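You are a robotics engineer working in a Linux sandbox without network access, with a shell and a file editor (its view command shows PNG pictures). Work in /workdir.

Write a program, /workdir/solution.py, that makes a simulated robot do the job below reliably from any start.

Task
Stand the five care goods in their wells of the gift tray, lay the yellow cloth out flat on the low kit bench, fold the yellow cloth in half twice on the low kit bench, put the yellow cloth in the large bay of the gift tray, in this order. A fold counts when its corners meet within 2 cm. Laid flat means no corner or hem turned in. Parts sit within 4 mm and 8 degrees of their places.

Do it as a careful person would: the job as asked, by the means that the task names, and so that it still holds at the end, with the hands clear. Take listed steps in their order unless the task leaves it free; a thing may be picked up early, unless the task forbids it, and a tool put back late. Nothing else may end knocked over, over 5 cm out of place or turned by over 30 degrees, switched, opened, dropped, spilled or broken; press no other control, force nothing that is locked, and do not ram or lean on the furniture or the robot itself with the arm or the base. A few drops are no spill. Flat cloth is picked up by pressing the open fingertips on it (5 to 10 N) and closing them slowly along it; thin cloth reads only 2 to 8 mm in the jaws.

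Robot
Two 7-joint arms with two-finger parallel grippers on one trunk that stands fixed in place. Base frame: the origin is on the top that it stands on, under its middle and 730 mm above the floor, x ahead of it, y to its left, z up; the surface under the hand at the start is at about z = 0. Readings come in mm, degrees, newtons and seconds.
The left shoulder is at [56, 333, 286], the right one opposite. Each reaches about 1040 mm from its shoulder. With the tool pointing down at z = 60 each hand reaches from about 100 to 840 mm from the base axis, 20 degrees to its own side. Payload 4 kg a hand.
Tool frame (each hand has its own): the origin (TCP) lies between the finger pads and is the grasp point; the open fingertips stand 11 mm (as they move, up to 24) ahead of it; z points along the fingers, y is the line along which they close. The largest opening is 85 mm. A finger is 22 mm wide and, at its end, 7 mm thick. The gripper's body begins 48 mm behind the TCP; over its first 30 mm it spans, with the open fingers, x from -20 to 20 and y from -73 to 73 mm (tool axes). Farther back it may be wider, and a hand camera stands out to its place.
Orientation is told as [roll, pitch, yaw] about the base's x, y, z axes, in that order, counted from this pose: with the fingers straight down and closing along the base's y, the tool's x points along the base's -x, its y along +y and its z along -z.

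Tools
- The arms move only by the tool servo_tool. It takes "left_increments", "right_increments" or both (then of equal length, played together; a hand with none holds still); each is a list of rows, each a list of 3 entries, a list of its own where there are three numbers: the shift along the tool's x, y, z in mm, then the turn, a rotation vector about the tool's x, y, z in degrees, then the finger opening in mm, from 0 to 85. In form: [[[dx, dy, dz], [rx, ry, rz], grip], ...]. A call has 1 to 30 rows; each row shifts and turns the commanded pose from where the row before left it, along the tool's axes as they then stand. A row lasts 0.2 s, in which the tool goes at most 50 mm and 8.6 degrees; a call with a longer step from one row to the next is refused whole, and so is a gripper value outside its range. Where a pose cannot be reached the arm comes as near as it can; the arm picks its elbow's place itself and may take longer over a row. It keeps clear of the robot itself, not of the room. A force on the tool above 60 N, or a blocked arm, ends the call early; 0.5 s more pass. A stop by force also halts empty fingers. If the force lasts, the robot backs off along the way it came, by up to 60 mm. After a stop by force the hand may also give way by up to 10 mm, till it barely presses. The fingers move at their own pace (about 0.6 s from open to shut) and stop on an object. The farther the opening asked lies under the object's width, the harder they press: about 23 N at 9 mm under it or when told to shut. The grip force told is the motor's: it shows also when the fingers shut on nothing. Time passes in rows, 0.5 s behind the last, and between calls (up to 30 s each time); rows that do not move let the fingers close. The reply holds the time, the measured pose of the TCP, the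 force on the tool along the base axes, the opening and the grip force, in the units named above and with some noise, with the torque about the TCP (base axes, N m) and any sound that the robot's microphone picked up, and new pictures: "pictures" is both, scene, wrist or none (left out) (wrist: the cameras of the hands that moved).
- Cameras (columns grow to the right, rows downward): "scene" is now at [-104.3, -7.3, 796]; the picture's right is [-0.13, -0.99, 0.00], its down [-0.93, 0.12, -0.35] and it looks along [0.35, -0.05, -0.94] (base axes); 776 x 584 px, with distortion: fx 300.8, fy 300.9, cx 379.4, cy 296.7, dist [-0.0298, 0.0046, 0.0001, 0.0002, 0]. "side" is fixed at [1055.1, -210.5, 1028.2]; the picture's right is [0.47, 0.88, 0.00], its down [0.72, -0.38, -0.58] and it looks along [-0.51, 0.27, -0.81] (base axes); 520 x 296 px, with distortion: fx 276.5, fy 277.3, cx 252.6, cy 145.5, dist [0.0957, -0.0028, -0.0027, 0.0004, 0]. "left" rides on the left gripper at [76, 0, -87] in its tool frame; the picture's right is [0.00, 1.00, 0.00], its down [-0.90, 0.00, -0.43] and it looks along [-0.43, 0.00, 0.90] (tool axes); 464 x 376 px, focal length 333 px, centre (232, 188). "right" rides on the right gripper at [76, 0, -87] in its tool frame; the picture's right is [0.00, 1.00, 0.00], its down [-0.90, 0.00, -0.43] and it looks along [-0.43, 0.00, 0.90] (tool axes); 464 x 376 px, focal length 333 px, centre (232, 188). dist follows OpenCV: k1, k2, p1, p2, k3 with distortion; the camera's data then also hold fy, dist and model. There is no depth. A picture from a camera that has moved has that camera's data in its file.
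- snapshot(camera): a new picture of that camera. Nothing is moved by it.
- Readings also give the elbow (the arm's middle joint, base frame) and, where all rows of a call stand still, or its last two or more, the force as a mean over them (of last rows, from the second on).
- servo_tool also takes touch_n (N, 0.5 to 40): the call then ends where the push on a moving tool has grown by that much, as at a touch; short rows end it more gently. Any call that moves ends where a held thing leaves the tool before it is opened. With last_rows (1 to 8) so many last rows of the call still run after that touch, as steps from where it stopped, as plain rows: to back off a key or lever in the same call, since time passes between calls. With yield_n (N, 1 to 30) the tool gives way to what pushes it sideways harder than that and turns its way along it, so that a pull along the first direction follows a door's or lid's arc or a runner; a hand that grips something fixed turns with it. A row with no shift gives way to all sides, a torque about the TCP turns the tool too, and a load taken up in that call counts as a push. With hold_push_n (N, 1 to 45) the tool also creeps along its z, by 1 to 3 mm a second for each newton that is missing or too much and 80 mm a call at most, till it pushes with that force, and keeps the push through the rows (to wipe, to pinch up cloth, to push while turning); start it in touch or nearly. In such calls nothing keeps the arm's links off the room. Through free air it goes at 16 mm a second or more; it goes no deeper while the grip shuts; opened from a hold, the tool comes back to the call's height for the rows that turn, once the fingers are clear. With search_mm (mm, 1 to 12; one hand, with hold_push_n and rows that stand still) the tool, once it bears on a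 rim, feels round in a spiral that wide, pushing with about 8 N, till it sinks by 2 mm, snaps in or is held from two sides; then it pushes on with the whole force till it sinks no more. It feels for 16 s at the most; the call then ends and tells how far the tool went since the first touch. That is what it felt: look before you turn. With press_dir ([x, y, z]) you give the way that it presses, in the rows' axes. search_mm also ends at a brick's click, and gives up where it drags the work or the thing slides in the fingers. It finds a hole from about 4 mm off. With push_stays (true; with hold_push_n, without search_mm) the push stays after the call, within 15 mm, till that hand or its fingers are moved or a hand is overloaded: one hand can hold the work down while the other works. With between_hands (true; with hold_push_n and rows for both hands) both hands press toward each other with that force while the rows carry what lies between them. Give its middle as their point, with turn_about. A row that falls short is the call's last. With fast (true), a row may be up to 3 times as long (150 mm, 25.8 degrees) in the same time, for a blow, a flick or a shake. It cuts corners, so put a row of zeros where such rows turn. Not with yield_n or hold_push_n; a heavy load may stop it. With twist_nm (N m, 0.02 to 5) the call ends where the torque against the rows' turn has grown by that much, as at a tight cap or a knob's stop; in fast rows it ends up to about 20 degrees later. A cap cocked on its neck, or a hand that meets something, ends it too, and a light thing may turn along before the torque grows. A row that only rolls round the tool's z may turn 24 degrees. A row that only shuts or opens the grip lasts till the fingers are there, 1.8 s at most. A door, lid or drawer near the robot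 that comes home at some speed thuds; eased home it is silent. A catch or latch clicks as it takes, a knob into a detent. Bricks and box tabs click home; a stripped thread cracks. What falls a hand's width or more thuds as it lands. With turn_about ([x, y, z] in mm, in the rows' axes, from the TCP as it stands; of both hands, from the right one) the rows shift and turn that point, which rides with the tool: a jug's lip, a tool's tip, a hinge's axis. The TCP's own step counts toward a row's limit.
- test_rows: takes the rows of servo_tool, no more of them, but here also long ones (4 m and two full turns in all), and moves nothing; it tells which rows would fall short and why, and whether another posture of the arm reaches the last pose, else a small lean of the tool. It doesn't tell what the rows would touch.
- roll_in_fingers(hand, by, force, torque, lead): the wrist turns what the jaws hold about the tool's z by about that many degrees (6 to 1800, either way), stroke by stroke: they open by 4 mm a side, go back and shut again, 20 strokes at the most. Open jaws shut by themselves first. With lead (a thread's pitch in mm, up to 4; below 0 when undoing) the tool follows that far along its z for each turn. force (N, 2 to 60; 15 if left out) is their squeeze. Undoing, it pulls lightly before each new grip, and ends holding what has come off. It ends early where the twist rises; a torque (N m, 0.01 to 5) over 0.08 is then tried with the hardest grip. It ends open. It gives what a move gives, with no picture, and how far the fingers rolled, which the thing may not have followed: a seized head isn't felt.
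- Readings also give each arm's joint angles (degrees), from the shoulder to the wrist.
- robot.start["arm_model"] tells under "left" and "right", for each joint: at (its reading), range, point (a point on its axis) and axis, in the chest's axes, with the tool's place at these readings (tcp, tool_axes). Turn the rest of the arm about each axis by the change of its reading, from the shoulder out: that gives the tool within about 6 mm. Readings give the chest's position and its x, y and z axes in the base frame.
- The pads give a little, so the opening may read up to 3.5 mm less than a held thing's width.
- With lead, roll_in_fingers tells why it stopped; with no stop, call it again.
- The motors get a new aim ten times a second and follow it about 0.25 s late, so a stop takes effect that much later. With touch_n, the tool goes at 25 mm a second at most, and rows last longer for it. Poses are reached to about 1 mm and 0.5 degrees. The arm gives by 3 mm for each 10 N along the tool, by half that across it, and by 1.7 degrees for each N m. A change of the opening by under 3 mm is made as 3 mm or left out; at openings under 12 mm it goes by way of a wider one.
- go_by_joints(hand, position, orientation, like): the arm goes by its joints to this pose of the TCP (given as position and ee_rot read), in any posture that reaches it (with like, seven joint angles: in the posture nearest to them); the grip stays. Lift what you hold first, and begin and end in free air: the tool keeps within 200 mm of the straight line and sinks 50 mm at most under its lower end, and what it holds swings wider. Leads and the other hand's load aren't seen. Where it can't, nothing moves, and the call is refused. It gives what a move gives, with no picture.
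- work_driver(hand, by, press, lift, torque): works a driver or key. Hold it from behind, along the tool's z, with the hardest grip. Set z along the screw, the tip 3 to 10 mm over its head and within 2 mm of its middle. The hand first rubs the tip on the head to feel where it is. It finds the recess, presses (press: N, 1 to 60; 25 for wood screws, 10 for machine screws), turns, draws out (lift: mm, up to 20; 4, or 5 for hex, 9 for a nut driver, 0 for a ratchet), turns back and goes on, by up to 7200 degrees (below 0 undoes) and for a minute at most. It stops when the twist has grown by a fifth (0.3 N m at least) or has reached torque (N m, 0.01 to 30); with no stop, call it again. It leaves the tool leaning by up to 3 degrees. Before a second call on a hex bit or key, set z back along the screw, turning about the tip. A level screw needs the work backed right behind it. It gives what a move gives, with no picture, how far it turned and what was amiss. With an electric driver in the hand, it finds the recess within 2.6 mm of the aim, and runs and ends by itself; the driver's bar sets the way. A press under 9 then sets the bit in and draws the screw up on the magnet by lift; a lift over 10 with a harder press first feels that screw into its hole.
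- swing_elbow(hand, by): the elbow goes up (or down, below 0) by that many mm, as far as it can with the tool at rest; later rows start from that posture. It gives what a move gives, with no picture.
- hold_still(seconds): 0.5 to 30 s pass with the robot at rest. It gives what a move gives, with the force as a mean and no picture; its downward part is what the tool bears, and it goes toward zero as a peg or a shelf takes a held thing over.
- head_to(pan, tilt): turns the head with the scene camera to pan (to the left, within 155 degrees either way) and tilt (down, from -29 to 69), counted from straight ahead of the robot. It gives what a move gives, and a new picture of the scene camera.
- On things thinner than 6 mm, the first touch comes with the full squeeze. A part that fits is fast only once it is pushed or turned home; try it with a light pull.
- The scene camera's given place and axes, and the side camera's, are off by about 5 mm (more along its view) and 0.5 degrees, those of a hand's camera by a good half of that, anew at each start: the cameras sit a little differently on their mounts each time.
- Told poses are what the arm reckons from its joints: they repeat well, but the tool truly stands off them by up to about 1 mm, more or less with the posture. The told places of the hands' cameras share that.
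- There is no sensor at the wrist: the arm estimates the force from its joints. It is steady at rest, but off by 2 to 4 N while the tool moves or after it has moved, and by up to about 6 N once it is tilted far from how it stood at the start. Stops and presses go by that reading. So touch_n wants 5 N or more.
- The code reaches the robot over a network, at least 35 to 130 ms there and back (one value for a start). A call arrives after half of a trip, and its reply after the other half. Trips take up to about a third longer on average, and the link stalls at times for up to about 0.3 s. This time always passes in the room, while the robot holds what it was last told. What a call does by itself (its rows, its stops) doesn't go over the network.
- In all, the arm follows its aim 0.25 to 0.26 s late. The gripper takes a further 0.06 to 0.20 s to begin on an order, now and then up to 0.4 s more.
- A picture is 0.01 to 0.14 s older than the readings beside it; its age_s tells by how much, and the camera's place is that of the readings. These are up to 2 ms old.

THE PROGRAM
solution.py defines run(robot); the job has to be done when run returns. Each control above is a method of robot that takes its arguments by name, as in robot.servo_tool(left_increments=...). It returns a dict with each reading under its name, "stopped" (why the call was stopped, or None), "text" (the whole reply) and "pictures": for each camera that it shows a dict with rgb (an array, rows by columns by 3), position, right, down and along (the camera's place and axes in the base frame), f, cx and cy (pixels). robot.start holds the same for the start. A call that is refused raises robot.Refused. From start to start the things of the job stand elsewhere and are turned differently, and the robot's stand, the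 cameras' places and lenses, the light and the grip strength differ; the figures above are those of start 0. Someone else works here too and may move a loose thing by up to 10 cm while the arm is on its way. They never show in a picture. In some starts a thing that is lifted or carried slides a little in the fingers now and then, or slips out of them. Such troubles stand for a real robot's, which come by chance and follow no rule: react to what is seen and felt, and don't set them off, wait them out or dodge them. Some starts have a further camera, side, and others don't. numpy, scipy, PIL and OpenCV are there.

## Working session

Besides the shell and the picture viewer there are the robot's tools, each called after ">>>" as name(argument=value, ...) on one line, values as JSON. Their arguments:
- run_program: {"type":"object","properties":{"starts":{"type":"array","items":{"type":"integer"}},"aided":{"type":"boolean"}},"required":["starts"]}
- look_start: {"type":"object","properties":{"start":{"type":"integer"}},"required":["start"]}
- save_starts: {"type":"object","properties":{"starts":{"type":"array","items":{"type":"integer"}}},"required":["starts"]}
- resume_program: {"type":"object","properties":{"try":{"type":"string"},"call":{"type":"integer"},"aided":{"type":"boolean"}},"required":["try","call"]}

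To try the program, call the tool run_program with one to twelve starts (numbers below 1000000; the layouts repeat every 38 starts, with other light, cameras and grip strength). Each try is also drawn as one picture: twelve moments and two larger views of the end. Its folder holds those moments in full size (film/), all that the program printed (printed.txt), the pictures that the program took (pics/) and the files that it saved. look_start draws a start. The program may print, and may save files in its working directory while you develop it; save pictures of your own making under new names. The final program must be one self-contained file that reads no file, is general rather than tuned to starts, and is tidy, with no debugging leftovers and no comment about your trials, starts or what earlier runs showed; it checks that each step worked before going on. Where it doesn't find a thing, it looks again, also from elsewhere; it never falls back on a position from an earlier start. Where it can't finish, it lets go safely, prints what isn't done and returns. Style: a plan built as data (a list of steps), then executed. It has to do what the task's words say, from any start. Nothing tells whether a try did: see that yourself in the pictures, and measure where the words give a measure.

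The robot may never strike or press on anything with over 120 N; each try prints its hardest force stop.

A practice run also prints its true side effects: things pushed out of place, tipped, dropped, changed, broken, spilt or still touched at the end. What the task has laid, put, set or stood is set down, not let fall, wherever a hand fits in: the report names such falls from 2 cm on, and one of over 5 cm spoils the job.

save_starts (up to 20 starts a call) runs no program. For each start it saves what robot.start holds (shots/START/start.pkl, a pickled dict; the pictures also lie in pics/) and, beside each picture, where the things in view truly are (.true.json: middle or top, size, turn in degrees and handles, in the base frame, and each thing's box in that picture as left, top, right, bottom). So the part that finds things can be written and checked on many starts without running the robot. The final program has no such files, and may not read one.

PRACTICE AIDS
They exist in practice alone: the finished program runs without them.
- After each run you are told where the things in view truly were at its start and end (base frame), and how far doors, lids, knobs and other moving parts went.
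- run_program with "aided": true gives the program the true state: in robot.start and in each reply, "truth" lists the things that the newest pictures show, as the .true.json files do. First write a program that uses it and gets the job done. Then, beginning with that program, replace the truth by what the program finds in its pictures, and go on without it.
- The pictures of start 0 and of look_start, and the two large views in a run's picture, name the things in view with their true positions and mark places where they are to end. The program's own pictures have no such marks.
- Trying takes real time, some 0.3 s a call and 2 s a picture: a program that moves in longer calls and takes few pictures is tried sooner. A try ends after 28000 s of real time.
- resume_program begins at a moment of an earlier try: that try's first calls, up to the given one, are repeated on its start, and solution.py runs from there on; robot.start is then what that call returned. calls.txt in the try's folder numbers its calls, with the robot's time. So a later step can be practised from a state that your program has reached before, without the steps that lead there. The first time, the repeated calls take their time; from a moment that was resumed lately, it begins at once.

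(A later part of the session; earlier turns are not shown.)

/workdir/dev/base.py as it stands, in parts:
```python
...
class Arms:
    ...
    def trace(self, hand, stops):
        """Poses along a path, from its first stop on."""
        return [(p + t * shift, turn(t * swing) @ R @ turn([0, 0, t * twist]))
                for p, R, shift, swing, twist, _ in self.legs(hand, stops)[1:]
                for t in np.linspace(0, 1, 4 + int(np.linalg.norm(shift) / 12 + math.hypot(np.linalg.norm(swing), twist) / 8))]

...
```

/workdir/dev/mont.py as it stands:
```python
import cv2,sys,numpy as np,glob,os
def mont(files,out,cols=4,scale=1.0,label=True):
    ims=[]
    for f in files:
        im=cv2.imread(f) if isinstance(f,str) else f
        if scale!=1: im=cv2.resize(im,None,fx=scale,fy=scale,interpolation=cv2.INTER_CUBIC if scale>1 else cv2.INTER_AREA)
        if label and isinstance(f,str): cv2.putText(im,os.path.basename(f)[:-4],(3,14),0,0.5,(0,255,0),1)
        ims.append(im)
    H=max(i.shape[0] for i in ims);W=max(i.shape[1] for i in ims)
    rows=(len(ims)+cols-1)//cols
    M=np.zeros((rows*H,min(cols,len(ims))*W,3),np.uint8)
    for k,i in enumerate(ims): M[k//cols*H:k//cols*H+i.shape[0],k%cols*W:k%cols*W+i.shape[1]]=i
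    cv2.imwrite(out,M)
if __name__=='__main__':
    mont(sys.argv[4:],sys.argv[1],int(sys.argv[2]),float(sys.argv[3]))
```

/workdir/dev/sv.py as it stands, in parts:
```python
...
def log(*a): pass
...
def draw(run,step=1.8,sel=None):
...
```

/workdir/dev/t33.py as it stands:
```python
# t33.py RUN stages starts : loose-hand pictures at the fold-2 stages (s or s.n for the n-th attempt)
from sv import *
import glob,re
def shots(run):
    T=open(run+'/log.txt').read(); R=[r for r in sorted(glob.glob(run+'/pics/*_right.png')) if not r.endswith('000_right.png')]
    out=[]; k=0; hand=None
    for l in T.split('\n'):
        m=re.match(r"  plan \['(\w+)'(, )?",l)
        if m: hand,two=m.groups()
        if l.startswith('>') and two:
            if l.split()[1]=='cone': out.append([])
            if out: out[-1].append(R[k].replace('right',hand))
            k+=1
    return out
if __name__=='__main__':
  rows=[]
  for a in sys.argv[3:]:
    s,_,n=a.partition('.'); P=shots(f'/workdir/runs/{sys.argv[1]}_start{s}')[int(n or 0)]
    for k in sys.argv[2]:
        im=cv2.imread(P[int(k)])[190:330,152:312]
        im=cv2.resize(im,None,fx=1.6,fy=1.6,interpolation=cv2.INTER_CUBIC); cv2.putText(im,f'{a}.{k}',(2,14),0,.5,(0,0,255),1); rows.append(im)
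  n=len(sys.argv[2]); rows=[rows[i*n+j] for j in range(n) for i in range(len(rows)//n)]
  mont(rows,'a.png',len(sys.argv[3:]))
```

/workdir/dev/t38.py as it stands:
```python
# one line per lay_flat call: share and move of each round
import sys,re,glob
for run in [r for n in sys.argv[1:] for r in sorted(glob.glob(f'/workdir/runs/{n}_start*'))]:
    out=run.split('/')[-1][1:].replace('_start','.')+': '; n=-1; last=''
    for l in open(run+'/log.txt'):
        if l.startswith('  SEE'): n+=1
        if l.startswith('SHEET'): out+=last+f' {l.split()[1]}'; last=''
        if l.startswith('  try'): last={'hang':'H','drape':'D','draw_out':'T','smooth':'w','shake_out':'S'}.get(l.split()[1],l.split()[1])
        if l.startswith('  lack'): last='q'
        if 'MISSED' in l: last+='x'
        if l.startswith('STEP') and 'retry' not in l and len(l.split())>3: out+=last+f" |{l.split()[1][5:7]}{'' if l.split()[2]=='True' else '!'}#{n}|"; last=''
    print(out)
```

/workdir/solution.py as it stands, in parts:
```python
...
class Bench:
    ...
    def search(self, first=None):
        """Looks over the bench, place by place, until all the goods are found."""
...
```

View /workdir/dev/a.png

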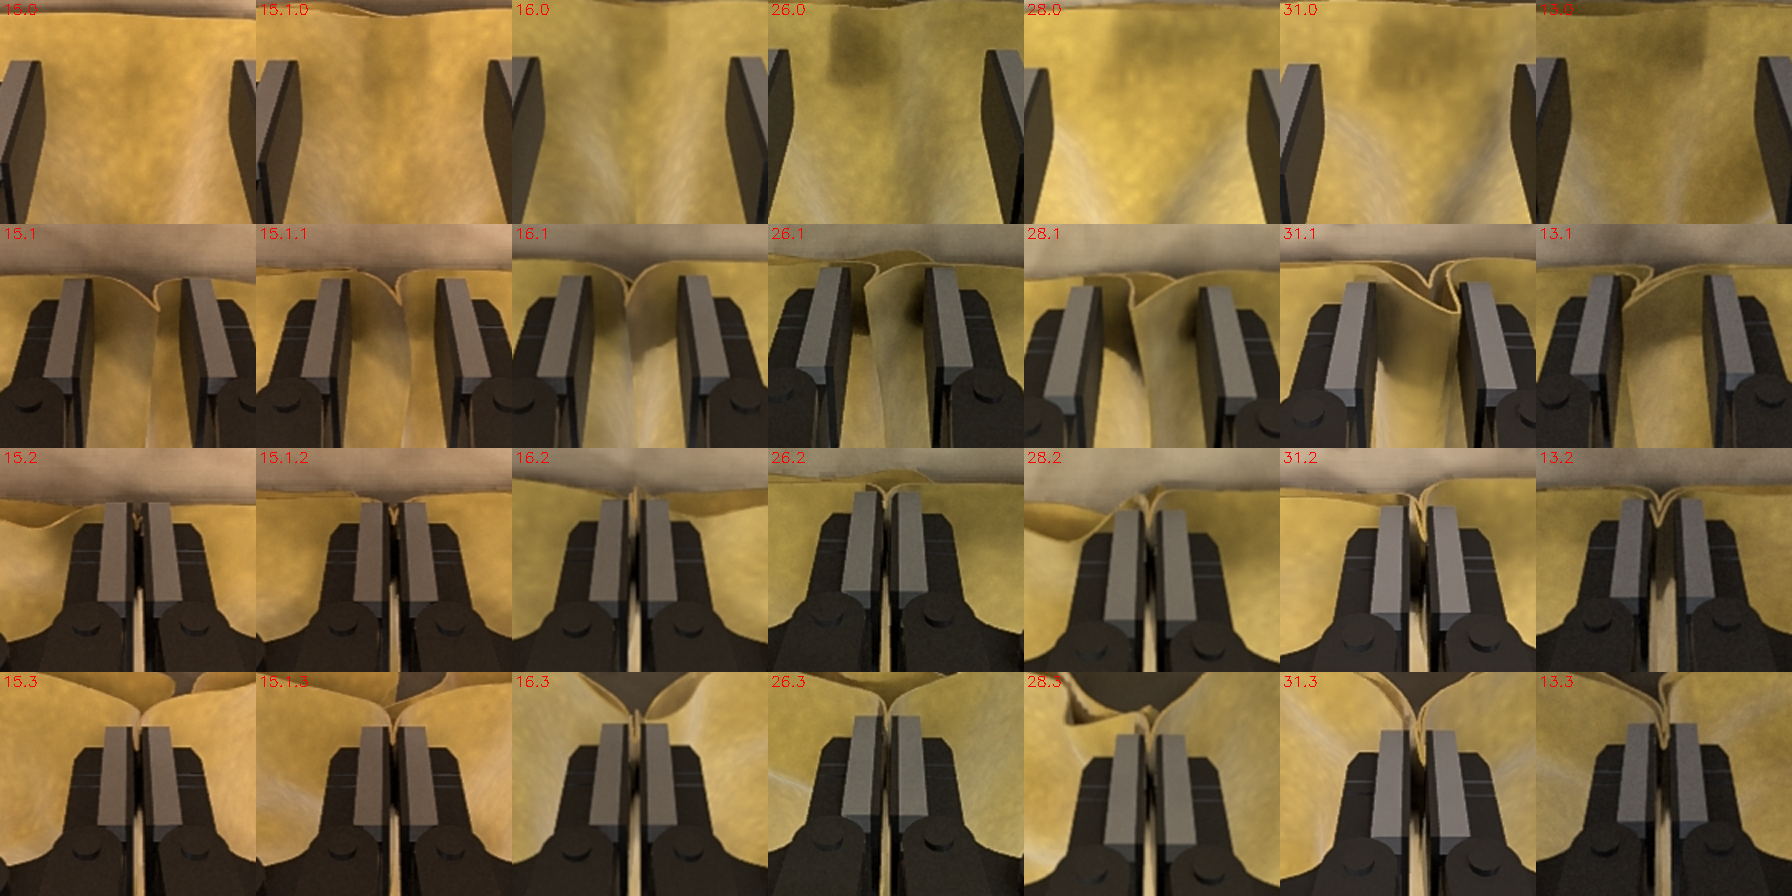

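```bash
cd /workdir/dev; cat > t39.py <<'E'
# fold-2 pinch: offsets of each layer's mid row from the pinch line, recess of the lower hem, and the outcome
import sys,re,ast,glob,numpy as np
from sv import way,heading
def C(l): return np.array(ast.literal_eval(re.search(r'\[\[.*?\]\]',l.replace(' ','')).group(0)),float)
def sp(c,n=3): return int(round(np.linalg.norm(c[:,None,:n]-c[:,:n],axis=-1).max()))
rows=[]
for run in [r for n in sys.argv[1:] for r in sorted(glob.glob(f'/workdir/runs/{n}_start*'))]:
    T=open(run+'/log.txt').read(); V=(re.findall(r'^V \((.*?)\)',T,re.M) or [''])[0].replace(' ','')
    for m in re.finditer(r'STEP fold_once True',T):
        c1=C([l for l in T[:m.start()].split('\n') if l.startswith('SHEET')][-1].split('(')[1])
        A=T[m.end():].partition('STEP ')[0]
        try:
            hands,pick,ang,fw=re.findall(r"  plan (\[.*\]) (\S+) (\S+) (\S+)",A)[0]; pick,ang,fw=map(float,(pick,ang,fw)); H=C(re.findall(r'HOLD 1 (.*)',A)[0])
            S={l.split()[1]:l for l in A.split('\n') if l.startswith('>')}; c2=C([l for l in A.split('\n') if l.startswith('SHEET')][-1].split('(')[1]); S['part']
        except Exception: continue
        v=(H[0]-H[1])/np.linalg.norm(H[0]-H[1]); u=np.array([-v[1],v[0]]); fr=(c1[:,:2]-H[0])@u; b=(c1[:,:2]-H[0])@v
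        o=sorted(range(4),key=lambda k:(fr[k]<0,(-1 if fr[k]>0 else 1)*c1[k,2]))
        top,low=[o[0],o[3]],[o[1],o[2]]; ear=np.sign(fr[[k for k in low if k%2][0]])
        w=ast.literal_eval(S['z40'][S['z40'].rindex('['):])[0]
        rows.append((sp(c2)>22,f"{run.split('/')[-1][1:].replace('_start','.'):6}{V:20} {hands[2]} top {ear*fr[top].mean():5.1f} low {ear*fr[low].mean():5.1f} d {ear*(fr[low].mean()-fr[top].mean()):5.1f} hem top {b[top].mean():4.1f} low {b[low].mean():4.1f} w{w} ={sp(c2)}"))
for r in sorted(rows,key=lambda r:r[0]): print(r[1])
E
python3 t39.py 026 027 028 029
```

```text
Traceback (most recent call last):
  File "/workdir/dev/t39.py", line 18, in <module>
    top,low=[o[0],o[3]],[o[1],o[2]]; ear=np.sign(fr[[k for k in low if k%2][0]])
                                                    ~~~~~~~~~~~~~~~~~~~~~~~^^^
IndexError: list index out of range
```

```bash
cd /workdir/dev; sed -i 's/        top,low=\[o\[0\],o\[3\]\],\[o\[1\],o\[2\]\]; ear=/        top,low=[o[0],o[3]],[o[1],o[2]]\n        if sum(k%2 for k in low)!=1: print(run,"order?",c1.tolist()); continue\n        ear=/' t39.py; python3 t39.py 026 027 028 029
```

```text
/workdir/runs/026_start25 order? [[567.0, -11.0, 1.0], [283.0, 64.0, 2.0], [277.0, 60.0, 1.0], [566.0, -8.0, 1.0]]
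26.14 14,44,26,9           r top   1.1 low  -1.6 d  -2.7 hem top 14.2 low 11.8 w3.2 =11
26.17 14,50,22,9           r top   1.5 low  -0.3 d  -1.7 hem top 13.1 low 10.4 w5.1 =12
26.36 14,46,22,9           r top   0.3 low  -1.9 d  -2.2 hem top 14.9 low 12.4 w3.2 =11
26.37 14,46,22,9           r top  -0.3 low  -3.4 d  -3.1 hem top 14.6 low 10.7 w2.3 =14
26.5  14,50,22,9           l top   3.8 low  -3.2 d  -7.0 hem top 12.9 low 12.1 w2.4 =19
27.0  14,78,48,9,16        l top   5.5 low  -1.3 d  -6.8 hem top 12.5 low 12.3 w2.4 =18
27.30 14,58,28,9,8         l top   0.5 low   0.9 d   0.4 hem top 12.6 low 14.8 w3.0 =18
27.36 14,78,48,9,16        r top  -2.0 low  -2.0 d  -0.0 hem top 14.0 low 11.9 w2.9 =19
27.7  14,58,28,9,8         l top   0.4 low   0.9 d   0.5 hem top 13.3 low 13.2 w3.2 =21
28.0  14,46,22,9,4.5,15    r top   2.0 low  -1.3 d  -3.3 hem top 13.4 low 10.7 w3.2 =11
28.14 14,46,22,9,4.5,35    r top   0.5 low  -2.2 d  -2.7 hem top 13.8 low 11.4 w3.2 =8
28.17 14,50,22,9,4.5,30    r top   3.7 low   0.9 d  -2.8 hem top 12.0 low 11.1 w3.1 =9
28.22 14,46,22,9,4.5,15    l top   1.5 low  -1.4 d  -2.9 hem top 12.5 low 11.2 w2.7 =11
28.27 14,46,22,9,4.5,35    l top   0.1 low   0.5 d   0.4 hem top 10.9 low 13.1 w3.6 =10
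28.30 14,46,22,9,4.5,35    l top   0.1 low   1.0 d   0.9 hem top 13.0 low 15.3 w4.4 =12
28.36 14,46,22,9,4.5,15    r top  -1.4 low  -1.7 d  -0.2 hem top 14.8 low 11.8 w3.5 =12
28.37 14,46,22,9,4.5,15    r top  -0.3 low  -1.4 d  -1.2 hem top 14.6 low 10.2 w2.7 =11
29.13 46,15,18             r top   1.0 low  -2.9 d  -3.9 hem top 13.2 low 12.2 w3.2 =12
29.18 44,15,26             r top   1.5 low   1.5 d   0.0 hem top 14.1 low 14.1 w3.6 =11
29.21 46,15,26             r top   0.2 low  -0.5 d  -0.7 hem top 12.4 low 11.5 w4.0 =15
29.23 44,15,18             l top   1.3 low   0.3 d  -1.0 hem top 13.1 low  7.2 w2.8 =11
29.29 44,15,18             r top   0.1 low  -1.7 d  -1.8 hem top 14.4 low 11.3 w3.0 =11
29.31 44,15,26             l top   2.1 low  -3.6 d  -5.7 hem top 11.4 low 11.5 w3.6 =18
26.0  14,46,22,9           l top   4.9 low  -2.7 d  -7.6 hem top 12.7 low 13.1 w2.0 =120
26.22 14,46,22,9           l top   0.9 low  -1.3 d  -2.2 hem top 12.1 low 11.6 w2.0 =97
26.27 14,44,26,9           l top  -0.4 low  -0.5 d  -0.1 hem top 10.8 low 12.8 w2.0 =114
26.30 14,44,26,9           l top  -0.6 low   0.3 d   0.9 hem top 12.8 low 15.2 w1.9 =87
27.14 14,58,28,9,8         r top   1.0 low  -1.8 d  -2.8 hem top 15.3 low 12.4 w2.9 =38
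27.17 14,66,36,9,12        r top   3.1 low   0.2 d  -2.9 hem top 12.6 low  9.2 w2.7 =39
27.25 14,66,36,9,12        l top  -2.0 low   0.8 d   2.8 hem top 12.9 low 14.2 w1.9 =56
27.27 14,58,28,9,8         l top  -0.4 low   0.5 d   0.9 hem top 10.8 low 13.1 w2.8 =50
27.4  14,66,36,9,12        r top   1.2 low   0.5 d  -0.7 hem top 10.5 low 11.8 w2.9 =33
28.25 14,50,22,9,4.5,30    l top  -0.3 low  -0.2 d   0.1 hem top 12.4 low 13.9 w10.0 =122
28.4  14,50,22,9,4.5,30    r top  -1.1 low   3.9 d   5.0 hem top 11.2 low 12.4 w12.5 =23
28.5  14,50,22,9,4.5,30    l top   3.3 low  -2.3 d  -5.6 hem top 12.8 low 12.3 w2.8 =49
28.7  14,46,22,9,4.5,35    l top  -1.1 low   2.7 d   3.7 hem top 13.7 low 12.2 w2.8 =28
29.15 46,15,26             l top   1.5 low   3.0 d   1.5 hem top 16.4 low 14.7 w1.9 =256
29.15 46,15,26             l top   0.9 low  -1.8 d  -2.7 hem top 15.8 low 10.4 w1.9 =258
29.16 44,15,18             l top   0.3 low  -2.7 d  -3.0 hem top 15.4 low 11.5 w1.9 =262
29.26 46,15,18             l top  -1.3 low  -0.1 d   1.1 hem top 14.7 low 10.3 w2.0 =294
29.28 46,15,26             l top   0.8 low  -1.0 d  -1.8 hem top 12.1 low 13.2 w1.9 =274
```

```bash
cd /workdir/dev; cat > t40.py <<'E'
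import sys,re,glob
for a in sys.argv[1:]:
    r,s=a.split('.'); run=f'/workdir/runs/0{r}_start{s}'; T=open(run+'/log.txt').read(); A=T.partition('STEP fold_once True')[2]
    n=int(A.split()[1]); pl=re.findall(r"  plan (\[.*)",A)[0]; h=pl[2]
    L=[l for l in open(run+'/trace.txt') if int(l.split()[0])>n]
    idx=[i for i,l in enumerate(L) if 'hold_push' in l and f'|{h} ' in l][0]
    print(a,pl)
    for l in L[idx-1:idx+4]:
        m=re.search(r'\|'+h+r' (\S+) (\S+) (\S+) (\S+) q(\S+)',l)
        if m and 'left' not in l: print('   ',*m.groups()[:4],m.group(5) if 'hold_push' in l else '')
E
python3 t40.py 29.13 29.18 29.29 29.23 29.15 29.16 29.26 29.28; cat ../runs/029_start15/calls.txt | sed -n 70,75p | cut -c1-300
```

```text
29.13 ['right', 'left'] -14 30 -90.0
    [272,-66,24] [0,0,-107] F[0,0,1] w38.4 
    [291,-72,26] [0,0,-108] F[1,2,8] w2.4 [26,40,-31,125,46,27,-21]
    [289,-74,66] [0,0,-108] F[0,-1,-1] w2.4 
    [315,-99,330] [0,0,-60] F[1,1,-1] w2.4 
    [309,-102,328] [0,0,-60] F[3,2,-1] w2.4 
29.18 ['right', 'left'] 76 90 -90
    [387,-108,24] [0,-3,75] F[0,0,2] w44.4 
    [389,-108,26] [0,-3,75] F[0,-2,11] w19.2 [51,39,26,119,-41,29,-98]
    [387,-108,28] [0,-3,75] F[0,1,0] w18.4 
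    [388,-107,28] [0,-3,76] F[0,-1,0] w3.6 
29.29 ['right', 'left'] 75 90 -90
    [388,-91,24] [0,-3,75] F[-1,0,2] w44.1 
    [390,-90,26] [0,-3,75] F[0,-1,9] w20.9 [56,41,31,117,-44,31,-98]
    [387,-90,28] [0,-3,75] F[-2,0,0] w23.2 
    [389,-90,28] [0,-3,76] F[0,1,0] w3.0 
29.23 ['left', 'right'] 166 165 90
    [342,-40,26] [-1,-4,-14] F[1,-2,9] w20.7 [36,45,-27,105,38,35,107]
    [342,-38,29] [0,-4,-14] F[0,0,0] w20.4 
    [342,-38,28] [0,-3,-14] F[0,0,0] w2.8 
29.15 ['left', 'right'] 166 180 90
    [343,-30,26] [0,-3,-15] F[-1,0,8] w21.9 [31,47,-33,106,44,38,103]
    [342,-29,28] [0,-3,-15] F[-2,0,0] w21.6 
    [342,-29,28] [0,-3,-14] F[-1,0,1] w1.9 
29.16 ['left', 'right'] 166 180 90
    [342,-38,26] [0,-4,-15] F[1,1,9] w20.8 [34,46,-30,105,41,37,106]
    [342,-36,28] [0,-3,-15] F[1,0,0] w20.8 
    [342,-36,30] [0,-3,-14] F[-1,0,3] w1.9 
29.26 ['right', 'left'] 165 150 -90.0
    [538,-12,25] [0,0,-106] F[0,-1,1] w37.6 
    [521,-6,26] [0,1,-106] F[0,-1,6] w2.0 [18,56,-33,80,34,53,14]
    [519,-7,64] [0,0,-106] F[-1,-1,0] w2.0 
    [495,-79,330] [0,0,-120] F[-1,-1,1] w2.0 
    [502,-82,328] [0,0,-120] F[-3,0,1] w2.0 
29.28 ['left', 'right'] 74 90 -90
    [425,17,26] [0,-3,-106] F[0,-1,9] w20.0 [48,44,14,101,-22,36,-94]
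    [423,17,29] [0,-3,-106] F[1,0,0] w1.9 
70 229.4 s servo_tool
71 231.2 s servo_tool
72 232.7 s servo_tool
73 233.4 s servo_tool
74 237.5 s servo_tool
75 239.4 s servo_tool
```

```bash
cd /workdir/dev; python3 - <<'E'
s=open('t39.py').read()
s=s.replace("""{hands[2]} top""","""{hands[2]} {pick:4.0f} f1 {' '.join(re.findall(r'  plan (?:\\[.*\\]) (\\S+) (\\S+) (\\S+)',T[:m.start()])[-1]):15} low{''.join(map(str,sorted(low)))} top""").replace("hem top {b[top].mean():4.1f} low {b[low].mean():4.1f} ","").replace("{V:20}","{V[-14:]:15}").replace(" top {ear*fr[top].mean():5.1f} low {ear*fr[low].mean():5.1f}","")
open('t41.py','w').write(s)
E
python3 t41.py 026 028 029
```

```text
/workdir/runs/026_start25 order? [[567.0, -11.0, 1.0], [283.0, 64.0, 2.0], [277.0, 60.0, 1.0], [566.0, -8.0, 1.0]]
26.14 14,44,26,9      r   76 f1 179 165 -90     low12 d  -2.7 w3.2 =11
26.17 14,50,22,9      r   75 f1 93 165 -90      low03 d  -1.7 w5.1 =12
26.36 14,46,22,9      r   75 f1 197 165 -90     low12 d  -2.2 w3.2 =11
26.37 14,46,22,9      r   75 f1 197 165 -90     low12 d  -3.1 w2.3 =14
26.5  14,50,22,9      l   75 f1 167 165 90      low01 d  -7.0 w2.4 =19
28.0  46,22,9,4.5,15  r   75 f1 179 165 -90     low12 d  -3.3 w3.2 =11
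28.14 46,22,9,4.5,35  r   75 f1 178 165 -90     low12 d  -2.7 w3.2 =8
28.17 50,22,9,4.5,30  r   75 f1 59 165 -90      low03 d  -2.8 w3.1 =9
28.22 46,22,9,4.5,15  l  166 f1 101 75 -90      low03 d  -2.9 w2.7 =11
28.27 46,22,9,4.5,35  l   75 f1 106 165 90      low23 d   0.4 w3.6 =10
28.30 46,22,9,4.5,35  l   75 f1 105 165 90      low23 d   0.9 w4.4 =12
28.36 46,22,9,4.5,15  r   76 f1 198 165 -90     low12 d  -0.2 w3.5 =12
28.37 46,22,9,4.5,15  r   75 f1 196 165 -90     low12 d  -1.2 w2.7 =11
29.13 46,15,18        r   75 f1 30 165 -90      low12 d  -3.9 w3.2 =12
29.18 44,15,26        r   76 f1 150 165 -90     low12 d   0.0 w3.6 =11
29.21 46,15,26        r   75 f1 145 165 -90     low12 d  -0.7 w4.0 =15
29.23 44,15,18        l  166 f1 114 75 -90      low03 d  -1.0 w2.8 =11
29.29 44,15,18        r   75 f1 195 165 -90     low12 d  -1.8 w3.0 =11
29.31 44,15,26        l   75 f1 148 165 90      low23 d  -5.7 w3.6 =18
26.0  14,46,22,9      l  165 f1 1 75 -90        low03 d  -7.6 w2.0 =120
26.22 14,46,22,9      l  166 f1 102 75 -90      low03 d  -2.2 w2.0 =97
26.27 14,44,26,9      l   75 f1 106 165 90      low23 d  -0.1 w2.0 =114
26.30 14,44,26,9      l   74 f1 105 165 90      low23 d   0.9 w1.9 =87
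28.25 50,22,9,4.5,30  l   75 f1 104 165 90      low23 d   0.1 w10.0 =122
28.4  50,22,9,4.5,30  r   74 f1 152 165 -90     low12 d   5.0 w12.5 =23
28.5  50,22,9,4.5,30  l   75 f1 166 165 90      low01 d  -5.6 w2.8 =49
28.7  46,22,9,4.5,35  l  165 f1 105 75 -90      low03 d   3.7 w2.8 =28
29.15 46,15,26        l  166 f1 30 75 -90       low01 d   1.5 w1.9 =256
29.15 46,15,26        l  165 f1 104 75 -90      low01 d  -2.7 w1.9 =258
29.16 44,15,18        l  166 f1 116 75 -90      low03 d  -3.0 w1.9 =262
29.26 46,15,18        l   76 f1 62 165 90       low01 d   1.1 w2.0 =294
29.28 46,15,26        l   74 f1 102 165 90      low23 d  -1.8 w1.9 =274
```

```bash
cd /workdir/dev; export OMP_NUM_THREADS=1; cat > t42.py <<'E'
from t33 import *
rows=[]
for a in sys.argv[2:]:
    r,s,*n=a.split('.'); P=shots(f'/workdir/runs/0{r}_start{s}')[int((n or [0])[0])]
    for k in sys.argv[1]:
        im=cv2.imread(P[int(k)])[195:275,142:322]
        im=cv2.resize(im,None,fx=2.6,fy=2.6,interpolation=cv2.INTER_CUBIC); im=cv2.addWeighted(im,2,cv2.GaussianBlur(im,(0,0),3),-1,0); cv2.putText(im,f'{a}.{k}',(2,14),0,.5,(0,0,255),1); rows.append(im)
mont(rows,'a.png',4)
E
python3 t42.py 12 29.15 29.15.1 29.16 29.28 29.23 29.18 29.29 29.21 28.36 28.37
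```

```text
(no output)
```

View /workdir/dev/a.png

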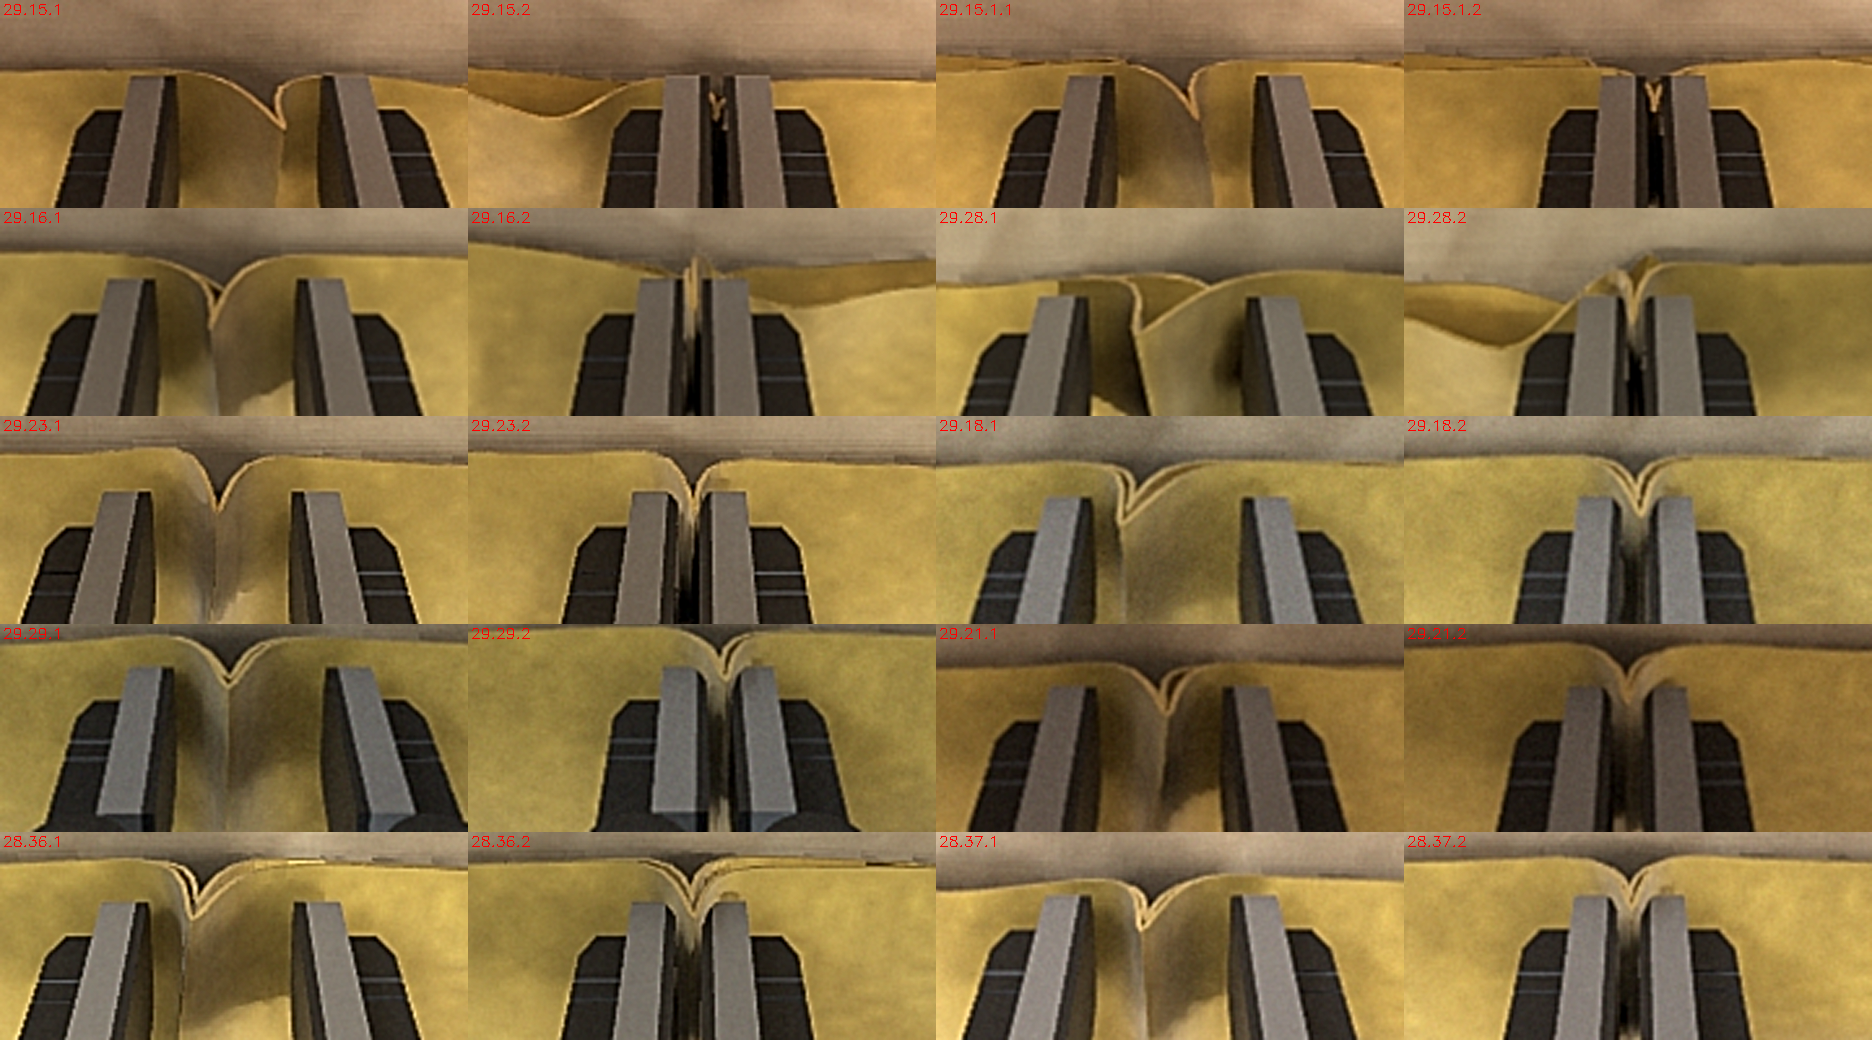

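```bash
cd /workdir/dev; export OMP_NUM_THREADS=1; cat > t43.py <<'E'
# t43.py RUN s:a-b ... : ortho panels of chosen sheets
from sv import *
from multiprocessing import Pool
def job(a):
    s,r=a.split(':'); i,j=map(int,r.split('-')); return draw(f'{sys.argv[1]}_start{s}',sel=list(range(i,j+1)))
if __name__=='__main__':
    mont([i for r in Pool(2).map(job,sys.argv[2:]) for i in r],'/workdir/dev/a.png',7)
E
python3 t43.py 029 24:0-15 19:5-9 26:9-11 15:6-6 15:11-14 13:11-16
```

```text
(no output)
```

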